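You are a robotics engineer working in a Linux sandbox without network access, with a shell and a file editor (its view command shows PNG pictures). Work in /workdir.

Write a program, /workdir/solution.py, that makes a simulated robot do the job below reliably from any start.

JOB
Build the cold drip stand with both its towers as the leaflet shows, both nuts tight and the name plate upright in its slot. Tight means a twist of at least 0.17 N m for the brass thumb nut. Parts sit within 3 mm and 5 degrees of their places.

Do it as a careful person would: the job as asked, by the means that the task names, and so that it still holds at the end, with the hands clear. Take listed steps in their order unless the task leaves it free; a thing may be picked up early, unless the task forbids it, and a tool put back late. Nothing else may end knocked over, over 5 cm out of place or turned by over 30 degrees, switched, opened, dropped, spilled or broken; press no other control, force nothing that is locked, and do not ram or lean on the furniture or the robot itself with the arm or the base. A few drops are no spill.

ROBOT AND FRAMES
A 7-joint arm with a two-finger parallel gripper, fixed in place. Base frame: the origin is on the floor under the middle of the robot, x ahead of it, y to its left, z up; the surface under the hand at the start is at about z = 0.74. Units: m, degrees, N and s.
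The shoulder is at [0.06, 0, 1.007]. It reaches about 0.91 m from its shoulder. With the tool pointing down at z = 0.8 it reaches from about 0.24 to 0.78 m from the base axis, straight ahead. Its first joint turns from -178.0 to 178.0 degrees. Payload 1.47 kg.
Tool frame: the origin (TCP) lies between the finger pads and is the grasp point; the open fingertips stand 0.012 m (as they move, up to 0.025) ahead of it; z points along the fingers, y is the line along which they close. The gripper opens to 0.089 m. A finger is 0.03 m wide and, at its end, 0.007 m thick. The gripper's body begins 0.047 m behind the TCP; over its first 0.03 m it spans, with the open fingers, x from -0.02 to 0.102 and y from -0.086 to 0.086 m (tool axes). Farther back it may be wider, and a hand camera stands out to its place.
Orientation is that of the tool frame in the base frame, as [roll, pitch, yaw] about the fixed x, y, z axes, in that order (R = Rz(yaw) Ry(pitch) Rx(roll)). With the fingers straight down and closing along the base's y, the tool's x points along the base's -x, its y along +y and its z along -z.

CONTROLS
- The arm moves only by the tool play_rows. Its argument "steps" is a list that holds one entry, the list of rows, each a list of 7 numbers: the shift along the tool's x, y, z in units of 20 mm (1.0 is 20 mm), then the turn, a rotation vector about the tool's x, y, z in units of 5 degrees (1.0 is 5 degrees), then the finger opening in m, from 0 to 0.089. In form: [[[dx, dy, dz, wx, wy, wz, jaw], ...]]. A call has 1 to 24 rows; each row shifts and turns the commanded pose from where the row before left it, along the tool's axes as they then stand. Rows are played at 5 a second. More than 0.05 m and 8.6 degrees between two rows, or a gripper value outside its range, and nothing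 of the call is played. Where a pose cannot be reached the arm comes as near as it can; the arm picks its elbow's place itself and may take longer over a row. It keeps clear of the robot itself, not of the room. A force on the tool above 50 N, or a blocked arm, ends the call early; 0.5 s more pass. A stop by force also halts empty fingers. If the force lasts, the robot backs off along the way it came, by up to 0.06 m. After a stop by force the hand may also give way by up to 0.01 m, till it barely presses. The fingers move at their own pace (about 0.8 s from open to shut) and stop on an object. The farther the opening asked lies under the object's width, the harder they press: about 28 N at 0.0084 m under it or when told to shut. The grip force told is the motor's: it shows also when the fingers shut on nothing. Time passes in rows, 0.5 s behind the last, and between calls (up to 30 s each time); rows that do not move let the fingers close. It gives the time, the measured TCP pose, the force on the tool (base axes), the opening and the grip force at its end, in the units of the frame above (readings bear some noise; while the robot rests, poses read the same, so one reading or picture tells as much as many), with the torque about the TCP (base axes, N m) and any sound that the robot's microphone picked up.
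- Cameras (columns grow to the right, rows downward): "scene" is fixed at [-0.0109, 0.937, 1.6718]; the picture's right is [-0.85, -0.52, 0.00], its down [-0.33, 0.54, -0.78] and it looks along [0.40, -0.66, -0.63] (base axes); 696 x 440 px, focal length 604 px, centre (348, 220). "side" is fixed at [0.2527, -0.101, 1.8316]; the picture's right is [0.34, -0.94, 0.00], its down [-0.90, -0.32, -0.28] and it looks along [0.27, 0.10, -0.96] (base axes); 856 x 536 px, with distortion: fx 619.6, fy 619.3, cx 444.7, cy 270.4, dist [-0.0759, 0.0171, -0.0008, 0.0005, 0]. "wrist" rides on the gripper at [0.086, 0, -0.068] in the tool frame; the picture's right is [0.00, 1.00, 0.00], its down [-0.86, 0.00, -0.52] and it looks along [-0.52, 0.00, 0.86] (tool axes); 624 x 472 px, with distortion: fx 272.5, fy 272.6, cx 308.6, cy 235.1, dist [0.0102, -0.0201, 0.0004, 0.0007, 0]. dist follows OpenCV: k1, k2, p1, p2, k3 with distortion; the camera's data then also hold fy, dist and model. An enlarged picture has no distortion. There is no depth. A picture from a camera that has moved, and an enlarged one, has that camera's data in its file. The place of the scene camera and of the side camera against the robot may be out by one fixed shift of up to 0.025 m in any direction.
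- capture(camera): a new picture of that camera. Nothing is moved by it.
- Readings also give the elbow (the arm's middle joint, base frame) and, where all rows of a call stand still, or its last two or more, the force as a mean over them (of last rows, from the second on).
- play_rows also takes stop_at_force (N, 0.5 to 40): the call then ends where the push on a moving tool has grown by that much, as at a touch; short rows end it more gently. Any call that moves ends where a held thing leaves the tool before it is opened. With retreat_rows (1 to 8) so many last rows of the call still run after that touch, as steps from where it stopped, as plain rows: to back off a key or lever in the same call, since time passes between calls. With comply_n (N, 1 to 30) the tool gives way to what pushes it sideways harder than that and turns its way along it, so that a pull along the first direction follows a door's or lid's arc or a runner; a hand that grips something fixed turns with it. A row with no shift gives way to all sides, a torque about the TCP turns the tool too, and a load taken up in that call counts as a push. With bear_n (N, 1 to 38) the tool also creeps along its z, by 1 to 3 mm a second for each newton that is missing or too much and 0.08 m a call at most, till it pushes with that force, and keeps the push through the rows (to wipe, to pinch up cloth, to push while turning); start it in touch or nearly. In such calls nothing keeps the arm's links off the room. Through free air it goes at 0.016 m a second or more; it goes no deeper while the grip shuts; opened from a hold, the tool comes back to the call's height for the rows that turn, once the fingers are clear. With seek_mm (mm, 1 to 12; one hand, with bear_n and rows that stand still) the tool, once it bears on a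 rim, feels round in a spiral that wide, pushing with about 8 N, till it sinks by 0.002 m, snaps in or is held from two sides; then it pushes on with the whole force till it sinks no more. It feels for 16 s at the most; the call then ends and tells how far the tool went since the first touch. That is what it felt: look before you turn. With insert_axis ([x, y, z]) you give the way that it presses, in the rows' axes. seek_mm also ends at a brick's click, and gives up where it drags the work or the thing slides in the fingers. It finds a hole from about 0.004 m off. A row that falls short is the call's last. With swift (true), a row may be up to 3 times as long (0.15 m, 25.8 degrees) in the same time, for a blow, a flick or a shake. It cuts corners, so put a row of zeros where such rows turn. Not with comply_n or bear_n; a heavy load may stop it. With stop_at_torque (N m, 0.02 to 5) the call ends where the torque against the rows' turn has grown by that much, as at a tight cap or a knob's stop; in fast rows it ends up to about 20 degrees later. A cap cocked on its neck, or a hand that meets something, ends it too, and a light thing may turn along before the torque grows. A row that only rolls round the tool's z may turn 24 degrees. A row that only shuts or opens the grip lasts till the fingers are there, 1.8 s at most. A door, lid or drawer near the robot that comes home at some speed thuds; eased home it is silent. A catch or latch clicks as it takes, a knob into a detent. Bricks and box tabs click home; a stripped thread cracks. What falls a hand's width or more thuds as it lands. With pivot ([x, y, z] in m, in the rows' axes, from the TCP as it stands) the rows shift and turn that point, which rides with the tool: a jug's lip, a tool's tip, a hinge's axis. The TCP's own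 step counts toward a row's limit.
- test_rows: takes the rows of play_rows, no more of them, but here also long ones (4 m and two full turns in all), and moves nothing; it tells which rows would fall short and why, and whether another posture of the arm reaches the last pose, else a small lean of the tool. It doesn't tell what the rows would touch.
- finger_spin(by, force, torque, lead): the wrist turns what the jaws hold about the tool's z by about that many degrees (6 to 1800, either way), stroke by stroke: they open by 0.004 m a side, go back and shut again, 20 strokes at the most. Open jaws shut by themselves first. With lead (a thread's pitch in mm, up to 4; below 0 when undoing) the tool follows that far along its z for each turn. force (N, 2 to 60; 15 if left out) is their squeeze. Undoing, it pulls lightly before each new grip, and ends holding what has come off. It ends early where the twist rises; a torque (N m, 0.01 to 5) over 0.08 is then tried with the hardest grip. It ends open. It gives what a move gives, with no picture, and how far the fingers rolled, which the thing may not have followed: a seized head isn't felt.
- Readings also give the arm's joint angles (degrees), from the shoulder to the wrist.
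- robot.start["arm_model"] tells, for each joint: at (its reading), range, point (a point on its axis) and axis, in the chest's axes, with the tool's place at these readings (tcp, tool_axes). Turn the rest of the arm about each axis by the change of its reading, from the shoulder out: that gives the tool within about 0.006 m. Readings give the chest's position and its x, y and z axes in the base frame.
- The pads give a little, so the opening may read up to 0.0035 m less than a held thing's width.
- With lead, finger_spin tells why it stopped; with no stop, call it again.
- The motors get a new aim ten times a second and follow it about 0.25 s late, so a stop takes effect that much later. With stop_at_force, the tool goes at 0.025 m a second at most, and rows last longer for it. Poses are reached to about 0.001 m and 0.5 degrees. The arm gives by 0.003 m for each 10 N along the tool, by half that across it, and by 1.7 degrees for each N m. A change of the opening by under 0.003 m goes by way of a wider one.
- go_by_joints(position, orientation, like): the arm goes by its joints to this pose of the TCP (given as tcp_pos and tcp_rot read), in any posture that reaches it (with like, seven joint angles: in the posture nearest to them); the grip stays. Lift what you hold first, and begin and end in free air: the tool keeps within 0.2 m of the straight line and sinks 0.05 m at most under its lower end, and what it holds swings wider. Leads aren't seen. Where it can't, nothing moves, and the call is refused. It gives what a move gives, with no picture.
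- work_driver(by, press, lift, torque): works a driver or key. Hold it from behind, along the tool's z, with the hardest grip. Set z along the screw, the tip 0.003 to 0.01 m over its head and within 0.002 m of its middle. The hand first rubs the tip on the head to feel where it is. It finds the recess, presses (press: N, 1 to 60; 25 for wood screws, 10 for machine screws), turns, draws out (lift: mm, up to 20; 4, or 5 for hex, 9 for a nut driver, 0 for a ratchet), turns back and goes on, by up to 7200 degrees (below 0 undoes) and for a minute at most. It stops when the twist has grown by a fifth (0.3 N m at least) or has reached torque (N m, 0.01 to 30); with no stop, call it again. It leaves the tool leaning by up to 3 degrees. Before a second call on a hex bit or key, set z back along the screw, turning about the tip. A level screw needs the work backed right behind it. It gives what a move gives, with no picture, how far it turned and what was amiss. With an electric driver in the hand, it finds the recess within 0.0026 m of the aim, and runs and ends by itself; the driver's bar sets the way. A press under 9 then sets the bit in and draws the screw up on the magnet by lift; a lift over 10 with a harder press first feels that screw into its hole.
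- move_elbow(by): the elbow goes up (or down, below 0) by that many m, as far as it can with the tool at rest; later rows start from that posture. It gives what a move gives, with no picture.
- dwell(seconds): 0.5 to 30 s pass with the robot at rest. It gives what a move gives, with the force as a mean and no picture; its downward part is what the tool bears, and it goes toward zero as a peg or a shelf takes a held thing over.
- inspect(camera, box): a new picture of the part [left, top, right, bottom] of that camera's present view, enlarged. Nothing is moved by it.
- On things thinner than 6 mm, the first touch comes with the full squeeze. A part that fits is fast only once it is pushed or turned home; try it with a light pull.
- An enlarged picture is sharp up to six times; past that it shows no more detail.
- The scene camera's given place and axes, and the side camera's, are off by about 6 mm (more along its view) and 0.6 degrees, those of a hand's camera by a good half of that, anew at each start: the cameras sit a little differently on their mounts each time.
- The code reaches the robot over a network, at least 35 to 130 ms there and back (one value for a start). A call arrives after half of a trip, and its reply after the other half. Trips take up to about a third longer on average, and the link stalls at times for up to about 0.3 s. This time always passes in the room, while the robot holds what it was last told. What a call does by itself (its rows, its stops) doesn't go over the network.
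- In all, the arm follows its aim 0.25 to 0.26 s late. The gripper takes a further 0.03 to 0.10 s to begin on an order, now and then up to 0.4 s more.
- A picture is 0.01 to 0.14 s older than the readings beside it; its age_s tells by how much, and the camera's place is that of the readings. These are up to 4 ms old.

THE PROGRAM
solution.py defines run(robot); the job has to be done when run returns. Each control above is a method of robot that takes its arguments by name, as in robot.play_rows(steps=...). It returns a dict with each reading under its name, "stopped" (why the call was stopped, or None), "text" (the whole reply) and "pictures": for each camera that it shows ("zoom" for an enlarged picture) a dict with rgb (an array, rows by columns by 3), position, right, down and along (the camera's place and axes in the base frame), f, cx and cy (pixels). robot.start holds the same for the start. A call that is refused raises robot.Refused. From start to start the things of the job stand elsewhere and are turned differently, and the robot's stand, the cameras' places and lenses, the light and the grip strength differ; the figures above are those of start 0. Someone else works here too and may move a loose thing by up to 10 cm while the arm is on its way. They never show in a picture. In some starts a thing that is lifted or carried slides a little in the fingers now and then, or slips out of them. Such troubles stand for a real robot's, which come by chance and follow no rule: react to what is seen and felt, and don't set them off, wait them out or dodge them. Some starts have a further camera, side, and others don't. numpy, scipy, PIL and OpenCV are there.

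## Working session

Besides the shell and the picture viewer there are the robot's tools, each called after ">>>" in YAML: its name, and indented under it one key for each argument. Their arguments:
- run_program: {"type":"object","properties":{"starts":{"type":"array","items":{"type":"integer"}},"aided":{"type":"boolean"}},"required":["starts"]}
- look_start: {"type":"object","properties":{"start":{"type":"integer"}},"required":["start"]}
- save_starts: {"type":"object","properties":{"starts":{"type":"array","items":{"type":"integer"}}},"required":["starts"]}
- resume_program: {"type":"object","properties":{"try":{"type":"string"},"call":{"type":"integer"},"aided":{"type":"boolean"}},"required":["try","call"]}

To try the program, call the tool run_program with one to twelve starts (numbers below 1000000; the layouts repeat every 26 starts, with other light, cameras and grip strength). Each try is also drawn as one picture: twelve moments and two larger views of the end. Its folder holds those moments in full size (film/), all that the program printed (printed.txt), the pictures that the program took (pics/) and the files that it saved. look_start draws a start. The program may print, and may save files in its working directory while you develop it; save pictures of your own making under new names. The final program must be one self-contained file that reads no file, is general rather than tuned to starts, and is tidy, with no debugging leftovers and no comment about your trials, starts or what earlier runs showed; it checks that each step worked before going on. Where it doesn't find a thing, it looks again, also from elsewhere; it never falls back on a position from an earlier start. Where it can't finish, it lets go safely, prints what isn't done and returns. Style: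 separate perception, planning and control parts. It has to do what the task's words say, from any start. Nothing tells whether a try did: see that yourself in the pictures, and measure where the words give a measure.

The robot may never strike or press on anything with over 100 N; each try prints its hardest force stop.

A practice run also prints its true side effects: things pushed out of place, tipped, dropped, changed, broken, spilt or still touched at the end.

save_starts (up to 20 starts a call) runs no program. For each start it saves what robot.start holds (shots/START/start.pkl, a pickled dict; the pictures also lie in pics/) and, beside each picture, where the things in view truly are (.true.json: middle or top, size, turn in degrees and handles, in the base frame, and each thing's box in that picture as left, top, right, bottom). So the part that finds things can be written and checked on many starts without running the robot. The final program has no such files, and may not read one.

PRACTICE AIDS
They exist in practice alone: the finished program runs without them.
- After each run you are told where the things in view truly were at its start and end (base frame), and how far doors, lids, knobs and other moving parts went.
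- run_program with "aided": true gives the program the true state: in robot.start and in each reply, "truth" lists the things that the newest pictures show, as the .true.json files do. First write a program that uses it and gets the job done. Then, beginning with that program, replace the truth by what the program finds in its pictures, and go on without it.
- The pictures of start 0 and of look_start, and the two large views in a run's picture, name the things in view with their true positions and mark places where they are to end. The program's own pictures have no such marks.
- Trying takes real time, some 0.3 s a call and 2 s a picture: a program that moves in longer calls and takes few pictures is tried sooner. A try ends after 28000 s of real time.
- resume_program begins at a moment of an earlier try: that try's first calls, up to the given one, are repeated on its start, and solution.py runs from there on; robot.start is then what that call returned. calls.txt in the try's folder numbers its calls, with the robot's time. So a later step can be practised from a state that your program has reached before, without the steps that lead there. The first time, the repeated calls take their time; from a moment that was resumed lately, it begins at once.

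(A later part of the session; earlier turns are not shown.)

>>> run_program:
  starts: [5,8,9,10,11,12,14,15]

```text
start 5: the program ran to its end; ended at 1034 s after 461 calls; force stops 0; side effects: none; picture: runs/017_start5/film.png
truly, at the start (base frame, m): amber carafe middle [0.348, 0.423, 0.777], turned -127.0 degrees; wooden column middle [0.212, 0.595, 0.788], turned -125.0 degrees; clear brew glass middle [0.179, 0.503, 0.774], turned -174.0 degrees; steel filter basket middle [0.303, 0.553, 0.762], turned -86.0 degrees; white spreader disc middle [0.273, 0.39, 0.748], turned -153.0 degrees; black drip valve middle [0.338, 0.678, 0.754], turned -116.0 degrees; blue water tank middle [0.515, 0.553, 0.769], turned -32.0 degrees; wooden tank lid middle [0.403, 0.521, 0.752], turned 140.0 degrees; amber carafe middle [0.765, 0.312, 0.777], turned 101.0 degrees; wooden column middle [0.473, 0.215, 0.788], turned -66.0 degrees; clear brew glass middle [0.797, 0.079, 0.774], turned 137.0 degrees; steel filter basket middle [0.389, 0.274, 0.762], turned -83.0 degrees; white spreader disc middle [0.575, 0.12, 0.748], turned -78.0 degrees; black drip valve middle [0.471, 0.1, 0.754], turned 107.0 degrees; blue water tank middle [0.674, 0.191, 0.769], turned -150.0 degrees; wooden tank lid middle [0.781, -0.033, 0.752], turned -41.0 degrees
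truly, at the end (base frame, m): amber carafe middle [0.498, 0.374, 0.801], turned -138.0 degrees; wooden column middle [0.605, 0.267, 0.812], turned -157.0 degrees; clear brew glass middle [0.497, 0.374, 0.886], turned 65.0 degrees; steel filter basket middle [0.558, 0.314, 0.906], turned -117.0 degrees; white spreader disc middle [0.497, 0.374, 0.916], turned 174.0 degrees; black drip valve middle [0.559, 0.315, 0.935], turned 134.0 degrees; blue water tank middle [0.497, 0.374, 0.971], turned -116.0 degrees; wooden tank lid middle [0.497, 0.374, 1.005], turned 109.0 degrees; amber carafe middle [0.558, 0.314, 0.801], turned -146.0 degrees; wooden column middle [0.451, 0.42, 0.812], turned -69.0 degrees; clear brew glass middle [0.559, 0.314, 0.886], turned 87.0 degrees; steel filter basket middle [0.498, 0.375, 0.906], turned -94.0 degrees; white spreader disc middle [0.559, 0.314, 0.916], turned -50.0 degrees; black drip valve middle [0.497, 0.375, 0.935], turned 126.0 degrees; blue water tank middle [0.558, 0.315, 0.971], turned -150.0 degrees; wooden tank lid middle [0.557, 0.315, 1.005], turned -81.0 degrees
t1013 n4 [733.  -22.5 778.4] err [-0.8  0.1 -0.6] F [-0.5, 0.1, -0.2] w 32.1/0 J3 4 J7 3  
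   set_jaw     t1015 n1 [733.  -22.5 778.7] err [-0.7  0.1 -0.2] F [-0.4, 0.1, 0.7] w 15.5/22 J3 4 J7 3  
   rise        t1016 n3 [733.1 -22.7 808.4] err [-0.4 -0.2 -0. ] F [0.0, -0.2, 0.3] w 15.5/21 J3 4 J7 3  
   travel      t1020 n18 [ 557.6  315.6 1059.9] err [-0.   0.  -0.8] F [-0.1, 0.3, 0.0] w 15.5/22 J3 3 J7 78  
   shot 95
    hold 0.82 [0. 0. 0.] pitch 0.0
   trim        t1022 n3 [ 557.3  315.8 1042.7] err [-0.3  0.2  1. ] F [0.7, -0.9, -0.2] w 15.5/22 J3 3 J7 78  
   feel_toward t1023 n4 [ 556.6  315.7 1031.6] err [-0.9  0.1  5.7] F [-0.1, -0.1, 1.0] w 15.5/22 J3 3 J7 78 stopped in row 4: the force on the tool changed by as much as was aske 
    short -0.1 [-0.9  0. ]
   set_jaw     t1025 n1 [ 556.5  315.7 1031.6] err [-0.1  0.   0. ] F [-1.4, 1.4, -0.4] w 27.8/0 J3 3 J7 78  
   rise        t1026 n4 [ 556.5  315.7 1061.6] err [-0.   0.  -0.2] F [-0.7, -0.6, 0.0] w 27.8/0 J3 3 J7 78  
   shot 96
   shot 97
    standcheck [ 2.3 -0.7] yaw 0.09 score 0.28 0.30
    seat tank lid [-2.  0.] free [-2.   0.  -0.1] tilt 0.1 scores 0.88 0.88
   set_jaw     t1028 n1 [ 556.5  315.6 1061.6] err [ 0.  -0.1 -0.1] F [0.0, 0.8, 0.1] w 39.7/0 J3 3 J7 78  
   rise        t1031 n12 [ 556.6  315.5 1111.7] err [ 0.1 -0.2  0. ] F [0.1, -0.2, -1.3] w 39.5/0 J3 3 J7 78  
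   travel      t1034 n12 [ 327.4  192.5 1118.7] err [ 0.3 -1.3 -1.3] F [-0.4, 0.0, -0.3] w 39.5/0 J3 2 J7 -2  
The stand is built.

start 8: the program ran to its end; ended at 1126 s after 499 calls; force stops 0; side effects: none; picture: runs/017_start8/film.png
truly, at the start (base frame, m): amber carafe middle [0.12, 0.386, 0.777], turned -95.0 degrees; wooden column middle [0.155, 0.471, 0.788], turned -27.0 degrees; clear brew glass middle [0.121, 0.708, 0.774], turned 31.0 degrees; steel filter basket middle [0.371, 0.568, 0.762], turned -59.0 degrees; white spreader disc middle [0.242, 0.579, 0.748], turned -150.0 degrees; black drip valve middle [0.121, 0.539, 0.754], turned 71.0 degrees; blue water tank middle [0.322, 0.664, 0.769], turned -101.0 degrees; wooden tank lid middle [0.338, 0.783, 0.752], turned 11.0 degrees; amber carafe middle [0.569, 0.405, 0.777], turned 47.0 degrees; wooden column middle [0.751, 0.362, 0.788], turned -164.0 degrees; clear brew glass middle [0.684, 0.193, 0.774], turned -77.0 degrees; steel filter basket middle [0.489, 0.478, 0.762], turned -111.0 degrees; white spreader disc middle [0.746, 0.275, 0.748], turned 80.0 degrees; black drip valve middle [0.539, 0.059, 0.754], turned -25.0 degrees; blue water tank middle [0.62, 0.273, 0.769], turned 53.0 degrees; wooden tank lid middle [0.468, 0.147, 0.752], turned -174.0 degrees
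truly, at the end (base frame, m): amber carafe middle [0.452, 0.349, 0.801], turned 12.0 degrees; wooden column middle [0.346, 0.455, 0.812], turned -83.0 degrees; clear brew glass middle [0.453, 0.349, 0.886], turned -99.0 degrees; steel filter basket middle [0.453, 0.35, 0.906], turned -145.0 degrees; white spreader disc middle [0.392, 0.41, 0.916], turned -179.0 degrees; black drip valve middle [0.393, 0.411, 0.935], turned 32.0 degrees; blue water tank middle [0.453, 0.352, 0.971], turned 150.0 degrees; wooden tank lid middle [0.453, 0.352, 1.005], turned 71.0 degrees; amber carafe middle [0.392, 0.409, 0.801], turned -123.0 degrees; wooden column middle [0.498, 0.303, 0.812], turned -112.0 degrees; clear brew glass middle [0.392, 0.41, 0.886], turned -126.0 degrees; steel filter basket middle [0.392, 0.41, 0.906], turned -161.0 degrees; white spreader disc middle [0.452, 0.349, 0.916], turned 12.0 degrees; black drip valve middle [0.453, 0.351, 0.935], turned 15.0 degrees; blue water tank middle [0.394, 0.411, 0.971], turned 74.0 degrees; wooden tank lid middle [0.394, 0.412, 1.005], turned -153.0 degrees
[279.9 640.7 809.7] err [-0.5 -0.6  0.8] F [0.7, -0.1, 0.5] w 16.0/23 J3 29 J7 8  
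   travel      t1110 n21 [ 453.8  351.2 1061.8] err [-0.   0.2 -0.2] F [1.1, 0.6, 0.1] w 16.0/23 J3 44 J7 -87  
   shot 109
    hold 0.86 [0. 0. 0.] pitch 0.0
   trim        t1112 n3 [ 453.7  351.4 1043.5] err [-0.1  0.4  0.5] F [0.4, 0.1, 0.3] w 16.0/23 J3 44 J7 -87  
   feel_toward t1113 n4 [ 453.9  351.8 1032.7] err [0.1 0.7 5.1] F [0.0, 0.1, 0.2] w 16.0/23 J3 44 J7 -86 stopped in row 4: the force on the tool changed by as much as was aske 
    short -0.3 [-0.   0.8]
   set_jaw     t1114 n1 [ 453.9  351.8 1032.7] err [0. 0. 0.] F [1.3, -0.3, 0.8] w 28.3/0 J3 44 J7 -86  
   rise        t1115 n3 [ 452.6  351.1 1062.4] err [-1.3 -0.7  0.6] F [0.1, 0.1, 0.8] w 28.3/0 J3 44 J7 -87  
   shot 110
   shot 111
    standcheck [-0.5 -0.5] yaw 0.03 score 0.20 0.20
    seat tank lid [-1.3  2.7] free [-1.3  2.7 -0.2] tilt 0.4 scores 0.92 0.92
   set_jaw     t1117 n1 [ 452.8  351.  1062.3] err [-0.6 -0.5  0.3] F [-0.2, 0.3, 0.3] w 40.6/0 J3 44 J7 -87  
   rise        t1120 n12 [ 454.7  351.2 1111.9] err [ 1.5 -0.2 -0.2] F [0.1, -1.1, -0.1] w 40.6/0 J3 44 J7 -86  
   travel      t1121 n3 [ 434.8  333.  1139.2] err [ 1.3  0.6 -0.8] F [-0.3, 0.5, -0.6] w 40.1/0 J3 44 J7 -89  
    straighten [2.7, 9.3, 44.2, 80.1, -6.5, 93.3, -88.6] [38.6, 7.0, 3.3, 80.1, -0.3, 93.0, -93.0] 1122.5
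   travel      t1126 n14 [ 284.2  242.3 1120.1] err [-0.2  0.3  0.1] F [1.1, -0.2, 0.6] w 40.1/0 J3 9 J7 -4  
The stand is built.

start 9: the program ran to its end; ended at 1157 s after 469 calls; force stops 0; side effects: drip basket1 on the floor; picture: runs/017_start9/film.png
truly, at the start (base frame, m): amber carafe middle [0.726, -0.13, 0.777], turned 49.0 degrees; wooden column middle [0.762, -0.26, 0.788], turned 33.0 degrees; clear brew glass middle [0.574, 0.08, 0.774], turned 65.0 degrees; steel filter basket middle [0.66, 0.123, 0.762], turned 151.0 degrees; white spreader disc middle [0.581, -0.386, 0.748], turned -115.0 degrees; black drip valve middle [0.855, 0.024, 0.754], turned 165.0 degrees; blue water tank middle [0.868, -0.244, 0.769], turned -162.0 degrees; wooden tank lid middle [0.629, -0.154, 0.752], turned 49.0 degrees; amber carafe middle [0.291, -0.687, 0.777], turned 137.0 degrees; wooden column middle [0.285, -0.329, 0.788], turned -35.0 degrees; clear brew glass middle [0.217, -0.477, 0.774], turned 169.0 degrees; steel filter basket middle [0.644, -0.315, 0.762], turned -59.0 degrees; white spreader disc middle [0.39, -0.575, 0.748], turned 110.0 degrees; black drip valve middle [0.164, -0.362, 0.754], turned 0.0 degrees; blue water tank middle [0.342, -0.487, 0.769], turned 144.0 degrees; wooden tank lid middle [0.487, -0.456, 0.752], turned 37.0 degrees
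truly, at the end (base frame, m): amber carafe middle [0.516, -0.286, 0.801], turned -151.0 degrees; wooden column middle [0.41, -0.393, 0.812], turned -68.0 degrees; clear brew glass middle [0.455, -0.346, 0.886], turned 25.0 degrees; steel filter basket middle [0.455, -0.347, 0.906], turned 111.0 degrees; white spreader disc middle [0.47, -0.121, 0.75], turned 131.0 degrees; black drip valve middle [0.855, 0.024, 0.754], turned 165.0 degrees; blue water tank middle [0.868, -0.244, 0.769], turned -162.0 degrees; wooden tank lid middle [0.629, -0.154, 0.752], turned 49.0 degrees; amber carafe middle [0.456, -0.347, 0.801], turned -103.0 degrees; wooden column middle [0.562, -0.239, 0.812], turned -22.0 degrees; clear brew glass middle [0.515, -0.286, 0.886], turned -79.0 degrees; steel filter basket middle [0.309, -0.013, 0.022], turned 157.0 degrees; white spreader disc middle [0.39, -0.575, 0.748], turned 110.0 degrees; black drip valve middle [0.164, -0.362, 0.754], turned 0.0 degrees; blue water tank middle [0.342, -0.487, 0.769], turned 144.0 degrees; wooden tank lid middle [0.47, -0.518, 0.752], turned 32.0 degrees
-0.3] w 88.9/0 J3 27 J7 8  
   travel      t1131 n17 [ 483.6 -314.3  976.4] err [-0.8  0.1 -1.6] F [-0.2, -0.3, 1.3] w 88.9/0 J3 2 J7 90  
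   shot 120
   travel      t1134 n13 [ 484.  -313.7  976.8] err [-0.4  0.7 -1.2] F [-0.7, 0.4, 0.0] w 88.9/0 J3 7 J7 1  
   shot 121
   travel      t1137 n13 [ 485.  -315.   977.6] err [ 0.6 -0.6 -0.4] F [-0.2, 0.5, -0.3] w 88.9/0 J3 18 J7 -87  
   shot 122
stand [ 485.88 -316.08] -135.08379219878614 mount [ 3.88  1.2  -0.85  3.01 -4.56  2.16 -0.34]
stock 8 of 8 [('spreader disc', [389.0, -574.0]), ('tank lid', [470.0, -518.0]), ('drip valve', [165.0, -362.0]), ('drip valve', [854.0, 25.0]), ('tank lid', [629.0, -153.0]), ('water tank', [868.0, -244.0]), ('water tank', [341.0, -487.0]), ('spreader disc', [466.0, -127.0])]
== step 12 spreader disc t 1137.3 cpu 184
   travel      t1148 n13 [ 467.5 -128.   802.5] err [ 1.6 -1.3  0.8] F [0.4, -0.5, -0.1] w 28.8/0 J3 23 J7 -88  
   shot 123
    locate spreader disc [ 474.1 -134.7] shift 11.5 score 0.26 colour 1.0
Stopped: the spreader disc isn't where it was.
   set_jaw     t1149 n1 [ 468.5 -128.4  802.5] err [ 2.2 -1.5  0.6] F [-0.6, 0.6, -0.5] w 41.1/0 J3 23 J7 -88  
   rise        t1152 n12 [ 466.5 -126.6  851. ] err [-0.2  0.5 -1. ] F [-0.2, 0.0, -0.3] w 41.4/0 J3 24 J7 -92  
   travel      t1156 n18 [ 307.  -216.9 1121.6] err [-2.  -0.4  1.6] F [0.5, 0.3, 0.1] w 41.4/0 J3 17 J7 -9  
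Not done: spreader disc, spreader disc, drip valve, drip valve, water tank, water tank, tank lid, tank lid

start 10: the program ran to its end; ended at 1036 s after 399 calls; force stops 0; side effects: none; picture: runs/017_start10/film.png
truly, at the start (base frame, m): amber carafe middle [0.655, 0.367, 0.777], turned -38.0 degrees; wooden column middle [0.559, 0.215, 0.788], turned -130.0 degrees; clear brew glass middle [0.535, 0.318, 0.774], turned -83.0 degrees; steel filter basket middle [0.493, 0.436, 0.762], turned -124.0 degrees; white spreader disc middle [0.352, 0.408, 0.748], turned 15.0 degrees; black drip valve middle [0.468, 0.563, 0.754], turned -54.0 degrees; blue water tank middle [0.367, 0.5, 0.769], turned 21.0 degrees; wooden tank lid middle [0.428, 0.302, 0.752], turned 8.0 degrees; amber carafe middle [0.626, -0.345, 0.777], turned -64.0 degrees; wooden column middle [0.533, -0.068, 0.788], turned 60.0 degrees; clear brew glass middle [0.644, -0.231, 0.774], turned 90.0 degrees; steel filter basket middle [0.417, -0.14, 0.762], turned 77.0 degrees; white spreader disc middle [0.528, -0.221, 0.748], turned -117.0 degrees; black drip valve middle [0.282, -0.025, 0.754], turned -89.0 degrees; blue water tank middle [0.324, -0.2, 0.769], turned 82.0 degrees; wooden tank lid middle [0.57, 0.015, 0.752], turned 105.0 degrees
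truly, at the end (base frame, m): amber carafe middle [0.467, 0.163, 0.801], turned 132.0 degrees; wooden column middle [0.466, 0.228, 0.812], turned -141.0 degrees; clear brew glass middle [0.535, 0.318, 0.774], turned -83.0 degrees; steel filter basket middle [0.493, 0.436, 0.762], turned -124.0 degrees; white spreader disc middle [0.352, 0.408, 0.748], turned 15.0 degrees; black drip valve middle [0.468, 0.563, 0.754], turned -54.0 degrees; blue water tank middle [0.367, 0.5, 0.769], turned 21.0 degrees; wooden tank lid middle [0.417, 0.339, 0.752], turned 12.0 degrees; amber carafe middle [0.467, 0.078, 0.801], turned 166.0 degrees; wooden column middle [0.467, 0.012, 0.812], turned 103.0 degrees; clear brew glass middle [0.644, -0.231, 0.774], turned 90.0 degrees; steel filter basket middle [0.417, -0.14, 0.762], turned 77.0 degrees; white spreader disc middle [0.528, -0.221, 0.748], turned -117.0 degrees; black drip valve middle [0.282, -0.025, 0.754], turned -89.0 degrees; blue water tank middle [0.324, -0.2, 0.769], turned 82.0 degrees; wooden tank lid middle [0.593, -0.019, 0.752], turned 101.0 degrees
19.0]), ('spreader disc', [351.0, 407.0]), ('drip valve', [282.0, -26.0]), ('drip valve', [467.0, 563.0]), ('water tank', [367.0, 500.0]), ('water tank', [324.0, -200.0]), ('tank lid', [416.0, 340.0]), ('brew glass', [644.0, -231.0]), ('brew glass', [535.0, 319.0])]
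== step 7 thumb nut t 996.4 cpu 213
   travel      t1020 n20 [214.1 -68.7 800.7] err [ 0.9 -1.2  0.8] F [0.0, -0.2, 1.0] w 39.6/0 J3 -75 J7 -49  
   shot 103
    locate thumb nut [212.8 -66.5] shift 1.1 score 0.84 colour 0.2
   pick        t1021 n2 [214.1 -67.3 793.6] err [ 1.3 -0.8  7.7] F [0.9, -0.1, 0.2] w 39.6/0 J3 -84 J7 -46  
   feel_toward t1022 n4 [214.6 -68.4 789.9] err [ 1.8 -1.9 21. ] F [-0.4, 0.7, -0.2] w 39.6/0 J3 -86 J7 -47  
Stopped: the fingers met something beside the thumb nut.
   set_jaw     t1023 n1 [214.6 -68.3 790. ] err [0.  0.1 0.1] F [0.2, 0.2, 0.7] w 51.5/0 J3 -86 J7 -47  
   rise        t1026 n12 [214.1 -67.9 840.3] err [-0.5  0.4  0.4] F [0.2, -1.1, -0.4] w 51.5/0 J3 -60 J7 -46  
   travel      t1029 n13 [ 428.3 -162.1 1141. ] err [ 2.3 -0.8  1. ] F [-0.5, -1.3, 0.4] w 51.5/0 J3 -55 J7 -54  
    straighten [77.0, -52.0, -55.0, 97.8, -43.8, 111.4, -53.6] [12.8, -15.4, -30.1, 102.0, -7.8, 91.5, -86.7] 1031.3
   travel      t1036 n18 [ 375.4   98.  1122.7] err [-0.   1.   2.7] F [-0.2, -0.1, -0.5] w 51.5/0 J3 3 J7 -1  
Not done: thumb nut, brew glass, brew glass, filter basket, filter basket, spreader disc, spreader disc, drip valve, drip valve, water tank, water tank, tank lid, tank lid

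start 11: the program ran to its end; ended at 1118 s after 474 calls; force stops 0; side effects: none; picture: runs/017_start11/film.png
truly, at the start (base frame, m): amber carafe middle [0.641, 0.384, 0.777], turned 10.0 degrees; wooden column middle [0.368, 0.205, 0.788], turned -32.0 degrees; clear brew glass middle [0.608, 0.549, 0.774], turned 12.0 degrees; steel filter basket middle [0.411, 0.394, 0.762], turned 6.0 degrees; white spreader disc middle [0.423, 0.292, 0.748], turned 6.0 degrees; black drip valve middle [0.304, 0.545, 0.754], turned -152.0 degrees; blue water tank middle [0.611, 0.256, 0.769], turned -159.0 degrees; wooden tank lid middle [0.466, 0.501, 0.752], turned -70.0 degrees; amber carafe middle [0.649, -0.351, 0.777], turned 145.0 degrees; wooden column middle [0.652, 0.089, 0.788], turned -164.0 degrees; clear brew glass middle [0.782, -0.217, 0.774], turned -66.0 degrees; steel filter basket middle [0.551, -0.138, 0.762], turned -133.0 degrees; white spreader disc middle [0.262, -0.096, 0.748], turned 54.0 degrees; black drip valve middle [0.393, -0.104, 0.754], turned 120.0 degrees; blue water tank middle [0.464, -0.251, 0.769], turned 79.0 degrees; wooden tank lid middle [0.329, -0.261, 0.752], turned -41.0 degrees
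truly, at the end (base frame, m): amber carafe middle [0.517, 0.113, 0.801], turned -10.0 degrees; wooden column middle [0.517, 0.178, 0.812], turned -89.0 degrees; clear brew glass middle [0.517, 0.027, 0.886], turned -119.0 degrees; steel filter basket middle [0.518, 0.027, 0.906], turned -25.0 degrees; white spreader disc middle [0.517, 0.115, 0.916], turned -63.0 degrees; black drip valve middle [0.518, 0.027, 0.935], turned 131.0 degrees; blue water tank middle [0.518, 0.116, 0.971], turned -149.0 degrees; wooden tank lid middle [0.518, 0.117, 1.005], turned -120.0 degrees; amber carafe middle [0.517, 0.028, 0.801], turned 5.0 degrees; wooden column middle [0.517, -0.038, 0.812], turned -157.0 degrees; clear brew glass middle [0.517, 0.115, 0.886], turned 23.0 degrees; steel filter basket middle [0.518, 0.115, 0.906], turned -129.0 degrees; white spreader disc middle [0.519, 0.028, 0.916], turned 96.0 degrees; black drip valve middle [0.518, 0.115, 0.935], turned 140.0 degrees; blue water tank middle [0.518, 0.028, 0.971], turned 129.0 degrees; wooden tank lid middle [0.518, 0.027, 1.005], turned 19.0 degrees
 1061.5] err [0.1 1.1 1.1] F [0.7, -0.1, -0.6] w 15.9/23 J3 -9 J7 -86  
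   shot 117
    hold 0.89 [0. 0. 0.] pitch 0.0
   trim        t1105 n3 [ 517.7   28.8 1041.6] err [0.4 1.1 0.2] F [-0.1, -0.9, 0.0] w 15.9/23 J3 -9 J7 -86  
   trim        t1105 n1 [ 517.6   26.9 1041.7] err [ 0.3 -0.8  0.3] F [0.5, 0.6, -0.2] w 15.9/23 J3 -9 J7 -86  
   trim        t1106 n1 [ 516.7   27.8 1040.6] err [-0.6  0.1 -0.8] F [0.4, 0.0, -0.4] w 15.9/23 J3 -9 J7 -86  
   trim        t1107 n1 [ 517.5   27.  1041.7] err [ 0.2 -0.7  0.3] F [0.5, -0.9, -0.6] w 15.9/23 J3 -9 J7 -86  
   feel_toward t1108 n4 [ 517.9   27.2 1031.3] err [0.4 0.2 4.9] F [-0.6, 0.1, 1.2] w 15.9/23 J3 -9 J7 -86 stopped in row 4: the force on the tool changed by as much as was aske 
    short -0.1 [ 0.5 -0.4]
   set_jaw     t1109 n1 [ 517.9   27.2 1031.2] err [ 0.   0.  -0.1] F [-0.2, 0.3, -0.5] w 27.6/0 J3 -9 J7 -86  
   rise        t1111 n4 [ 517.5   27.4 1062. ] err [-0.4  0.2  0.1] F [0.1, -1.0, 0.6] w 27.6/0 J3 -9 J7 -86  
   shot 118
   shot 119
    standcheck [-0.6  0.9] yaw 0.03 score 0.19 0.15
    seat tank lid [0.3 1.1] free [0.2 1.1 0. ] tilt 0.3 scores 0.91 0.91
   set_jaw     t1112 n1 [ 517.5   27.4 1061.8] err [-0.2  0.1 -0.1] F [0.3, -0.1, -0.4] w 39.5/0 J3 -9 J7 -86  
   rise        t1115 n12 [ 517.9   26.4 1111.3] err [ 0.2 -0.9 -0.6] F [-0.8, 0.5, 0.2] w 39.5/0 J3 -9 J7 -86  
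   travel      t1118 n13 [ 387.5   36.4 1119.1] err [-0.4 -0.4 -0.9] F [-0.8, 0.4, -0.7] w 39.5/0 J3 2 J7 -1  
The stand is built.

start 12: the program ran to its end; ended at 1352 s after 618 calls; force stops 0; side effects: none; picture: runs/017_start12/film.png
truly, at the start (base frame, m): amber carafe middle [0.177, 0.595, 0.777], turned -121.0 degrees; wooden column middle [-0.062, 0.53, 0.788], turned -121.0 degrees; clear brew glass middle [0.063, 0.442, 0.774], turned -142.0 degrees; steel filter basket middle [0.288, 0.642, 0.762], turned -31.0 degrees; white spreader disc middle [0.439, 0.503, 0.748], turned 79.0 degrees; black drip valve middle [-0.098, 0.622, 0.754], turned 134.0 degrees; blue water tank middle [0.256, 0.761, 0.769], turned -124.0 degrees; wooden tank lid middle [0.094, 0.638, 0.752], turned -133.0 degrees; amber carafe middle [0.542, 0.225, 0.777], turned -142.0 degrees; wooden column middle [0.621, 0.375, 0.788], turned 89.0 degrees; clear brew glass middle [0.694, 0.177, 0.774], turned -44.0 degrees; steel filter basket middle [0.525, 0.106, 0.762], turned 24.0 degrees; white spreader disc middle [0.506, 0.334, 0.748], turned -12.0 degrees; black drip valve middle [0.366, 0.21, 0.754], turned 37.0 degrees; blue water tank middle [0.413, 0.114, 0.769], turned -44.0 degrees; wooden tank lid middle [0.43, 0.26, 0.752], turned 33.0 degrees
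truly, at the end (base frame, m): amber carafe middle [0.321, 0.48, 0.801], turned 39.0 degrees; wooden column middle [0.275, 0.526, 0.812], turned -159.0 degrees; clear brew glass middle [0.322, 0.482, 0.886], turned -80.0 degrees; steel filter basket middle [0.322, 0.482, 0.906], turned -11.0 degrees; white spreader disc middle [0.323, 0.481, 0.916], turned 79.0 degrees; black drip valve middle [0.382, 0.419, 0.935], turned 95.0 degrees; blue water tank middle [0.382, 0.419, 0.971], turned 146.0 degrees; wooden tank lid middle [0.382, 0.419, 1.005], turned -163.0 degrees; amber carafe middle [0.382, 0.42, 0.801], turned 78.0 degrees; wooden column middle [0.427, 0.373, 0.812], turned 112.0 degrees; clear brew glass middle [0.381, 0.42, 0.886], turned 7.0 degrees; steel filter basket middle [0.382, 0.419, 0.906], turned 74.0 degrees; white spreader disc middle [0.382, 0.418, 0.916], turned 52.0 degrees; black drip valve middle [0.321, 0.482, 0.935], turned 108.0 degrees; blue water tank middle [0.321, 0.482, 0.971], turned -12.0 degrees; wooden tank lid middle [0.32, 0.482, 1.005], turned 44.0 degrees
[ 94.8 638.3 805.7] err [ 0.3 -0.1 -2.6] F [0.2, 0.1, 0.0] w 16.2/21 J3 8 J7 106  
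   travel      t1337 n22 [ 380.  418. 1061.] err [-1.5 -0.5  0.5] F [-0.1, 0.1, 0.3] w 16.2/21 J3 -3 J7 97  
   shot 106
    hold 0.83 [0. 0. 0.] pitch 0.0
   trim        t1339 n3 [ 381.1  419.7 1042.2] err [-0.4  1.2  0.7] F [0.9, 0.6, 1.0] w 16.2/21 J3 -2 J7 97  
   trim        t1339 n1 [ 381.1  416.9 1041.7] err [-0.4 -1.6  0.2] F [0.4, -0.3, -0.5] w 16.2/21 J3 -3 J7 97  
   trim        t1340 n1 [ 382.   418.2 1040.4] err [ 0.5 -0.3 -1.1] F [-0.1, -0.3, -1.0] w 16.2/21 J3 -3 J7 97  
   feel_toward t1342 n3 [ 382.   419.  1030.9] err [0.2 0.7 4. ] F [-0.2, -0.2, 1.7] w 16.2/21 J3 -2 J7 97 stopped in row 3: the force on the tool changed by as much as was aske 
    short -0.6 [0.6 0.5]
   set_jaw     t1343 n1 [ 382.   419.  1030.9] err [0. 0. 0.] F [-0.2, 0.8, 0.2] w 27.6/0 J3 -2 J7 97  
   rise        t1344 n4 [ 381.9  418.9 1061.7] err [-0.1 -0.1 -0.1] F [0.1, -0.1, -0.6] w 27.6/0 J3 -2 J7 97  
   shot 107
   shot 108
    standcheck [3.1 3.4] yaw -0.34 score 0.30 0.41
    seat tank lid [ 0.8 -0.4] free [ 0.8 -0.4  0.1] tilt 0.2 scores 0.85 0.85
   set_jaw     t1346 n1 [ 381.9  418.9 1061.6] err [-0.1 -0.1 -0.2] F [-0.6, 0.6, -0.4] w 39.6/0 J3 -2 J7 97  
   rise        t1349 n12 [ 381.   419.2 1111.8] err [-0.9  0.3  0.1] F [-0.5, 0.0, 0.0] w 39.6/0 J3 -2 J7 97  
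   travel      t1352 n14 [ 238.7  276.8 1119. ] err [ 1.  -1.3 -1. ] F [0.2, -0.1, -0.9] w 39.6/0 J3 -4 J7 2  
The stand is built.

start 14: the program ran to its end; ended at 944 s after 425 calls; force stops 0; side effects: none; picture: runs/017_start14/film.png
truly, at the start (base frame, m): amber carafe middle [0.342, 0.286, 0.777], turned 34.0 degrees; wooden column middle [0.34, 0.37, 0.788], turned 175.0 degrees; clear brew glass middle [0.41, 0.536, 0.774], turned -147.0 degrees; steel filter basket middle [0.547, 0.581, 0.762], turned 81.0 degrees; white spreader disc middle [0.611, 0.416, 0.748], turned 32.0 degrees; black drip valve middle [0.284, 0.443, 0.754], turned -105.0 degrees; blue water tank middle [0.511, 0.429, 0.769], turned 175.0 degrees; wooden tank lid middle [0.544, 0.31, 0.752], turned 102.0 degrees; amber carafe middle [0.643, -0.167, 0.777], turned -17.0 degrees; wooden column middle [0.333, -0.227, 0.788], turned 71.0 degrees; clear brew glass middle [0.481, -0.284, 0.774], turned 125.0 degrees; steel filter basket middle [0.3, 0.033, 0.762], turned -39.0 degrees; white spreader disc middle [0.575, 0.04, 0.748], turned -83.0 degrees; black drip valve middle [0.243, -0.189, 0.754], turned -78.0 degrees; blue water tank middle [0.357, -0.066, 0.769], turned -42.0 degrees; wooden tank lid middle [0.527, -0.099, 0.752], turned 149.0 degrees
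truly, at the end (base frame, m): amber carafe middle [0.467, 0.163, 0.801], turned 4.0 degrees; wooden column middle [0.467, 0.228, 0.812], turned 135.0 degrees; clear brew glass middle [0.468, 0.164, 0.886], turned -136.0 degrees; steel filter basket middle [0.468, 0.078, 0.906], turned 122.0 degrees; white spreader disc middle [0.467, 0.077, 0.916], turned -10.0 degrees; black drip valve middle [0.468, 0.165, 0.935], turned -154.0 degrees; blue water tank middle [0.467, 0.077, 0.971], turned 155.0 degrees; wooden tank lid middle [0.467, 0.166, 1.005], turned 82.0 degrees; amber carafe middle [0.467, 0.078, 0.801], turned -157.0 degrees; wooden column middle [0.466, 0.012, 0.812], turned 142.0 degrees; clear brew glass middle [0.467, 0.078, 0.886], turned -175.0 degrees; steel filter basket middle [0.468, 0.164, 0.906], turned -40.0 degrees; black drip valve middle [0.468, 0.077, 0.935], turned -8.0 degrees; blue water tank middle [0.468, 0.166, 0.971], turned -33.0 degrees; wooden tank lid middle [0.467, 0.077, 1.005], turned 180.0 degrees; wooden bridge middle [0.467, 0.121, 0.866], turned -90.0 degrees
26.5 -98.8 778. ] err [-0.2  0.  -1. ] F [-0.5, -0.6, 0.7] w 31.4/0 J3 -4 J7 -74  
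   set_jaw     t926 n1 [526.6 -98.9 778. ] err [-0.1 -0.1 -0.7] F [0.0, -0.4, -0.2] w 15.9/28 J3 -4 J7 -74  
   rise        t928 n3 [526.8 -98.2 809.7] err [0.2 0.6 1.6] F [-0.8, -0.1, 0.4] w 15.9/28 J3 -4 J7 -73  
   travel      t931 n14 [ 467.4   75.  1060.4] err [ 0.7 -1.   0.4] F [0.0, 0.0, -0.2] w 15.9/28 J3 6 J7 -81  
   shot 92
    hold 0.81 [-0.3  0.   0. ] pitch 0.0
   trim        t932 n3 [ 466.7   75.9 1040.3] err [ 0.  -0.4 -0.7] F [-0.1, 0.2, -0.1] w 15.9/28 J3 6 J7 -81  
   feel_toward t934 n3 [ 466.5   77.1 1030.9] err [-0.2  0.8  4.3] F [-1.1, 0.4, 0.3] w 15.9/28 J3 6 J7 -80 stopped in row 3: the force on the tool changed by as much as was aske 
    short -0.1 [-0.2  0.7]
   set_jaw     t935 n1 [ 466.5   77.1 1030.8] err [ 0.   0.  -0.1] F [-0.3, -1.2, 0.1] w 27.4/0 J3 6 J7 -80  
   rise        t936 n4 [ 465.1   75.8 1061.5] err [-1.4 -1.3 -0.3] F [0.1, 0.5, -0.9] w 27.4/0 J3 6 J7 -81  
   shot 93
   shot 94
    standcheck [-0.2  0.1] yaw 0.12 score 0.18 0.18
    seat tank lid [ 0.3 -0.8] free [ 0.1 -0.8  0.2] tilt 0.2 scores 0.89 0.90
   set_jaw     t938 n1 [ 465.2   75.9 1061.5] err [-0.8 -0.7 -0.2] F [0.2, -0.2, -0.5] w 39.8/0 J3 6 J7 -81  
   rise        t941 n12 [ 465.4   75.  1110.5] err [-0.4 -1.4 -1.2] F [-0.1, 0.1, 0.5] w 39.8/0 J3 6 J7 -81  
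   travel      t944 n12 [ 386.5   52.1 1117.9] err [ 0.8 -0.8 -2.1] F [0.2, 0.6, 0.9] w 39.8/0 J3 12 J7 -6  
The stand is built.

start 15: the program ran to its end; ended at 556 s after 207 calls; force stops 0; side effects: none; picture: runs/017_start15/film.png
truly, at the start (base frame, m): amber carafe middle [0.025, 0.549, 0.777], turned -56.0 degrees; wooden column middle [0.365, 0.608, 0.788], turned 51.0 degrees; clear brew glass middle [0.259, 0.446, 0.774], turned 135.0 degrees; steel filter basket middle [0.259, 0.705, 0.762], turned -146.0 degrees; white spreader disc middle [0.235, 0.234, 0.748], turned -161.0 degrees; black drip valve middle [0.121, 0.514, 0.754], turned 20.0 degrees; blue water tank middle [0.486, 0.48, 0.769], turned -149.0 degrees; wooden tank lid middle [0.152, 0.394, 0.752], turned -100.0 degrees; amber carafe middle [0.698, 0.202, 0.777], turned -147.0 degrees; wooden column middle [0.786, 0.063, 0.788], turned -173.0 degrees; clear brew glass middle [0.92, 0.045, 0.774], turned -155.0 degrees; steel filter basket middle [0.523, 0.095, 0.762], turned 49.0 degrees; white spreader disc middle [0.442, 0.038, 0.748], turned -121.0 degrees; black drip valve middle [0.574, -0.094, 0.754], turned -76.0 degrees; blue water tank middle [0.726, 0.02, 0.769], turned -23.0 degrees; wooden tank lid middle [0.632, 0.062, 0.752], turned 136.0 degrees
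truly, at the end (base frame, m): amber carafe middle [0.025, 0.549, 0.777], turned -56.0 degrees; wooden column middle [0.365, 0.608, 0.788], turned 51.0 degrees; clear brew glass middle [0.259, 0.446, 0.774], turned 135.0 degrees; steel filter basket middle [0.259, 0.705, 0.762], turned -146.0 degrees; white spreader disc middle [0.235, 0.234, 0.748], turned -161.0 degrees; black drip valve middle [0.121, 0.514, 0.754], turned 20.0 degrees; blue water tank middle [0.489, 0.499, 0.769], turned -147.0 degrees; wooden tank lid middle [0.152, 0.394, 0.752], turned -100.0 degrees; amber carafe middle [0.463, 0.339, 0.801], turned -126.0 degrees; wooden column middle [0.786, 0.063, 0.788], turned -173.0 degrees; clear brew glass middle [0.92, 0.045, 0.774], turned -155.0 degrees; steel filter basket middle [0.523, 0.095, 0.762], turned 49.0 degrees; white spreader disc middle [0.442, 0.038, 0.748], turned -121.0 degrees; black drip valve middle [0.574, -0.094, 0.754], turned -76.0 degrees; blue water tank middle [0.726, 0.02, 0.769], turned -23.0 degrees; wooden tank lid middle [0.632, 0.062, 0.752], turned 136.0 degrees
3 -17 J7 87  
   shot 72
   travel      t517 n13 [492.1 309.9 940. ] err [-0.7  0.8  0. ] F [0.1, 0.5, 0.6] w 88.6/0 J3 -6 J7 -1  
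   shot 73
   travel      t521 n13 [492.1 309.9 939.9] err [-0.7  0.8 -0.1] F [-0.3, 0.8, 0.7] w 88.6/0 J3 -1 J7 -90  
   shot 74
stand [492.88 309.21] -44.93285029813354 mount [ 0.74  0.48  2.38 -0.72 -3.3   1.94 -0.3 ]
stock 17 of 18 [('spreader disc', [235.0, 235.0]), ('spreader disc', [442.0, 38.0]), ('column', [365.0, 609.0]), ('column', [786.0, 63.0]), ('filter basket', [524.0, 95.0]), ('filter basket', [259.0, 705.0]), ('shelf', [383.0, 248.0]), ('tank lid', [152.0, 394.0]), ('tank lid', [632.0, 62.0]), ('thumb nut', [365.0, 513.0]), ('thumb nut', [799.0, 227.0]), ('drip valve', [574.0, -93.0]), ('drip valve', [123.0, 515.0]), ('brew glass', [921.0, 45.0]), ('water tank', [725.0, 21.0]), ('water tank', [490.0, 499.0]), ('brew glass', [259.0, 447.0])]
== step 2 carafe t 520.6 cpu 228
Stopped: no carafe was found.
   set_jaw     t550 n1 [492.2 309.8 940. ] err [-0.5  0.6  0. ] F [0.3, 0.0, 0.6] w 88.6/0 J3 -1 J7 -90  
   rise        t553 n12 [492.8 309.7 989.4] err [ 0.2  0.4 -0.6] F [0.6, -0.6, -0.2] w 88.6/0 J3 -0 J7 -90  
   travel      t556 n13 [ 340.5  173.6 1119.5] err [-0.  -0.2 -0.5] F [0.8, 0.2, 0.4] w 88.6/0 J3 2 J7 -1  
Not done: carafe, column, column, shelf, thumb nut, thumb nut, brew glass, brew glass, filter basket, filter basket, spreader disc, spreader disc, drip valve, drip valve, water tank, water tank, tank lid, tank lid
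```

```bash
cd /workdir; cat > dev/tab.py <<'E'
import sys,re
V=lambda s:','.join(s.split())
for run in sys.argv[1:]:
    print('####',run); line=''
    for l in open(f'/workdir/runs/{run}/printed.txt'):
        l=l.rstrip(); s=l.strip()
        if l.startswith('== step'):
            print(line); p=l.split(); line='%2s %-7s'%(p[2],l.split(' t ')[0].split()[-1])
        elif s.startswith('hold'):
            m=re.search(r'hold (\S+) \[(.*?)\] pitch (\S+)',l); v=np=[float(x) for x in m[2].split()]
            line+=' H%s'%m[1][1:]+('[%g,%g]'%(v[0],v[2]) if v[0] or v[2] else '')+('p'+m[3] if float(m[3]) else '')
        elif s.startswith('short'): line+=' s'+l.split()[1]
        elif s.startswith('seek'): line+=' SEEK'
        elif s.startswith('disc'): line+=' d'+l.split()[1]
        elif s.startswith('twists'): line+=' T'+s[7:].replace(' ','')[-16:]
        elif s.startswith('standcheck'):
            m=re.search(r'\[(.*?)\] yaw (\S+) score (\S+) (\S+)',l); line+=' S[%s]%s'%(V(m[1]),m[4][1:])
        elif s.startswith('seat'):
            m=re.search(r'\[(.*?)\] free \[(.*?)\] tilt (\S+) scores (\S+) (\S+)',l)
            line+=' => [%s] t%s %s'%(V(m[1]),m[3],m[4][1:])
        elif 'Looking' in l: line+=' !!'+l[15:]
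        elif s.startswith('move'): line+=' (move)'
        elif s.startswith('locate'): line+=' L%s'%l.split('score ')[1].split()[0][1:]
        elif l.startswith('stock'): line+=' '+l[:14]
        elif l.startswith('stand'): line+=' '+V(l[5:l.index(']')+9])
    print(line)
E
python3 dev/tab.py 017_start9 017_start10 017_start15 017_start12 | cut -c1-330
```

```text
#### 017_start9
 [,485.63,-316.12],-135.01 stock 20 of 20 (move) L.89
 0 plate   L.96 H.96[0.3,0] s0.1 S[-0.3,0.2].95 => [-0.4,-0.4] t0.5 .99
 1 carafe  L.72 H.63[-0.3,-0.4] s0.5 S[-0.1,0.1].95 => [-0.2,0.7] t0.2 .73
 2 carafe  (move) L.73 L.73 H.55 s0.1 S[-0.3,-0.1].72 => [0.6,0.4] t0.2 .68
 3 column  L.92 H.82[-0.3,0] s-0.4 S[-5.3,-0.1].67 => [0.1,-0.8] t0.3 .57
 4 column  (move) L.96 L.95 H.65[-0.6,0] s-0.3 S[5.5,-0.1].86 => [-0.5,0.4] t0.2 .71
 5 shelf   L.96 H.89[0,-0.1] s0.4 S[1.,-0.].26 => [-0.5,0.9] t0.5 .88
 6 nut     L.91 H.87 s-0.1 T,0.23,0.25,0.23] S[-0.7,2.2].92 => [-0.4,0.4] t0.1 .83
 7 nut     L.91 H.91[-0.3,0] s7.4 SEEK s-0.3 T5,0.2,0.25,0.22] S[3.3,2.].89 => [-0.3,0.3] t0.3 .89
 8 glass   L.67 H.73 s-0.3 S[-3.7,0.4].31 => [0.7,0.5] t0.2 .87
 9 glass   L.83 H.70 s-0.1 S[1.9,0.4].13 => [0.1,-0.1] t0.2 .84
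10 basket  L.90 H.80 s0.1 S[-3.3,0.6].21 => [1.4,2.2] t0.1 .85
11 basket  L.87 H.79[0.3,-0] s-0.1 S[5.7,0.2].13 => [0.5,-0.4] t0.1 .87
12 disc    L.90 H.67 s4.4 SEEK s-15.0 d-4.6 d-4.5 !!the spreader disc doesn't lie flat. [,485.85,-316.03],-135.08 stock 8 of 8 [
12 disc    L.24 !!the spreader disc isn't where it was. [,485.84,-316.09],-135.11 stock 8 of 8 [
12 disc    L.25 !!the spreader disc isn't where it was. [,485.65,-316.11],-135.08 stock 8 of 8 [
12 disc    L.28 !!the spreader disc isn't where it was. [,485.79,-316.07],-135.07 stock 8 of 8 [
12 disc    L.25 !!the spreader disc isn't where it was. [,485.88,-316.08],-135.08 stock 8 of 8 [
12 disc    L.26
#### 017_start10
 [466.93,120.03],-89.990 stock 20 of 20 (move) L.88 (move) L.91
 0 plate   L.99 H.86[0.3,0] s6.9 SEEK s0.0 S[0.,-0.2].95 => [-1.1,-0.5] t0.4 .99
 1 carafe  L.64 H.55 s0.1 S[-0.,-0.].95 => [0.4,0.5] t0.2 .78
 2 carafe  L.72 H.53[-0.3,0] s-0.1 S[-1.4,-0.3].62 => [-0.4,-0.4] t0.2 .70
 3 column  L.91 H.76[-0.6,0] s-0.4 H.79 s-0.4 H.79[0.3,-0.4] s-0.3 S[-4.,-0.2].75 => [0.7,-0.9] t0.3 .60
 4 column  L.95 H.82[-0.3,0] s-0.3 S[-0.2,-0.2].46 => [0.7,-0.6] t0.2 .68
 5 shelf   L.95 H.75[0,-0.1] s10.7 s9.6 SEEK s-1.1 S[-1.,0.3].27 => [-0.3,-0.6] t0.1 .85
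 6 nut     L.88 H.84[0,0.4] s-0.5 T,0.25,0.25,0.29] S[-2.3,1.3].83 => [-0.6,-0.5] t0.2 .89
 7 nut     L.85 !!the fingers met something beside the thumb nut. [466.6,120.26],-89.759 stock 13 of 13
 7 nut     L.90 !!the fingers met something beside the thumb nut. [466.72,120.27],-89.778 stock 13 of 13
 7 nut     L.89 !!the fingers met something beside the thumb nut. [466.71,120.24],-89.772 stock 13 of 13
 7 nut     L.87 !!the fingers met something beside the thumb nut. [466.65,120.32],-89.752 stock 13 of 13
 7 nut     L.87 !!the fingers met something beside the thumb nut. [466.82,120.39],-89.750 stock 13 of 13
 7 nut     L.84
#### 017_start15
 [492.93,309.1,],-44.978 stock 19 of 20 (move) L.76
 0 plate   L.98 H.93[0.3,0] s-0.1 S[-0.4,0.1].95 => [0.2,0.1] t0.2 .99
 1 carafe  L.75 H.56 s0.0 S[-0.3,0.1].94 => [-0.1,0.3] t0.2 .78
 2 carafe  !!no carafe was found. [492.82,309.2,],-44.905 stock 17 of 18
 2 carafe  !!no carafe was found. [492.89,309.18],-44.851 stock 17 of 18
 2 carafe  !!no carafe was found. [492.8,309.13],-44.924 stock 17 of 18
 2 carafe  !!no carafe was found. [492.8,309.29],-44.941 stock 17 of 18
 2 carafe  !!no carafe was found. [492.88,309.21],-44.932 stock 17 of 18
 2 carafe 
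#### 017_start12
 [351.49,450.55],-44.970 stock 20 of 20 (move) L.86 (move) L.82
 0 plate   L.99 H.88 s0.0 S[0.1,-0.2].95 => [-0.6,-1.] t0.3 .99
 1 carafe  L.71 H.55[0,-0.4] s0.3 S[-0.1,0.2].95 => [-0.,-0.3] t0.3 .75
 2 carafe  L.70 H.47[0,-0.4] s0.4 S[-1.2,-0.3].63 => [0.2,0.] t0.1 .68
 3 column  L.96 H.66[0,-0.4] s-0.1 S[-6.,0.1].77 => [0.3,-0.7] t0.2 .59
 4 column  L.93 H.72[-0.3,0] s-0.4 H.65[-0.3,-0.4] s-0.0 H.54[-0.6,0.4] s-0.5 !!the column doesn't go into its place. [351.41,450.6,],-44.955 stock 16 of 16
 4 column  L.89 H.68[-0.3,0] s-0.1 S[-0.2,-0.1].66 => [0.6,-0.5] t0.3 .60
 5 shelf   L.95 H.80[0,-0.1] s-0.1 S[-1.4,0.2].26 => [-0.1,0.1] t0.1 .83
 6 nut     L.93 H.83[0.3,0] s-0.2 T.1,0.16,0.1,0.1] T7,0.16,0.16,0.1] T,0.11,0.15,0.19] S[0.1,2.1].90 => [-0.1,0.1] t0.3 .92
 7 nut     L.90 H.85[-0.3,0] s6.5 SEEK s-0.6 T6,0.22,0.2,0.24] S[1.9,1.8].80 => [-0.2,-0.3] t0.3 .94
 8 glass   L.74 H.71[-0.3,0] s-0.2 S[-0.3,0.3].46 => [0.2,0.7] t0.3 .87
 9 glass   L.69 H.63[0,-0.4] s0.0 S[0.5,-0.].18 => [-0.1,-0.9] t0.2 .87
10 basket  L.87 H.74[0.3,-0] s-0.1 S[-0.5,0.4].27 => [-0.4,0.5] t0.2 .85
11 basket  L.93 H.74 s-0.1 S[-0.4,-0.1].20 => [0.2,-1.3] t0.1 .86
12 disc    L.89 H.59 s0.2 d-0.8 S[-0.4,0.2].42 => [1.1,0.] t1.1 .51
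13 disc    L.83 H.63 s0.0 d-0.8 S[-0.4,-0.1].20 => [1.2,-2.6] t0.5 .53
14 valve   L.91 H.81[-0.6,0] s0.3 S[-0.6,4.8].40 => [-0.1,0.5] t0.2 .92
15 valve   L.94 H.87[0.3,0] s0.3 S[-0.1,-0.].16 => [1.2,-1.8] t0.2 .93
16 tank    L.80 H.67[-0.3,-0.4] s0.2 S[-3.6,0.4].50 => [-0.8,0.1] t0.2 .76
17 tank    (move) L.77 L.78 H.56[0.3,-0.4] s0.5 S[2.9,-0.6].42 => [0.7,-1.5] t0.1 .75
18 lid     L.88 H.82[0,-0.4] s0.4 S[0.2,-0.7].21 => [-1.2,0.3] t0.2 .91
19 lid     L.90 H.83 s-0.6 S[3.1,3.4].41 => [0.8,-0.4] t0.2 .85
```

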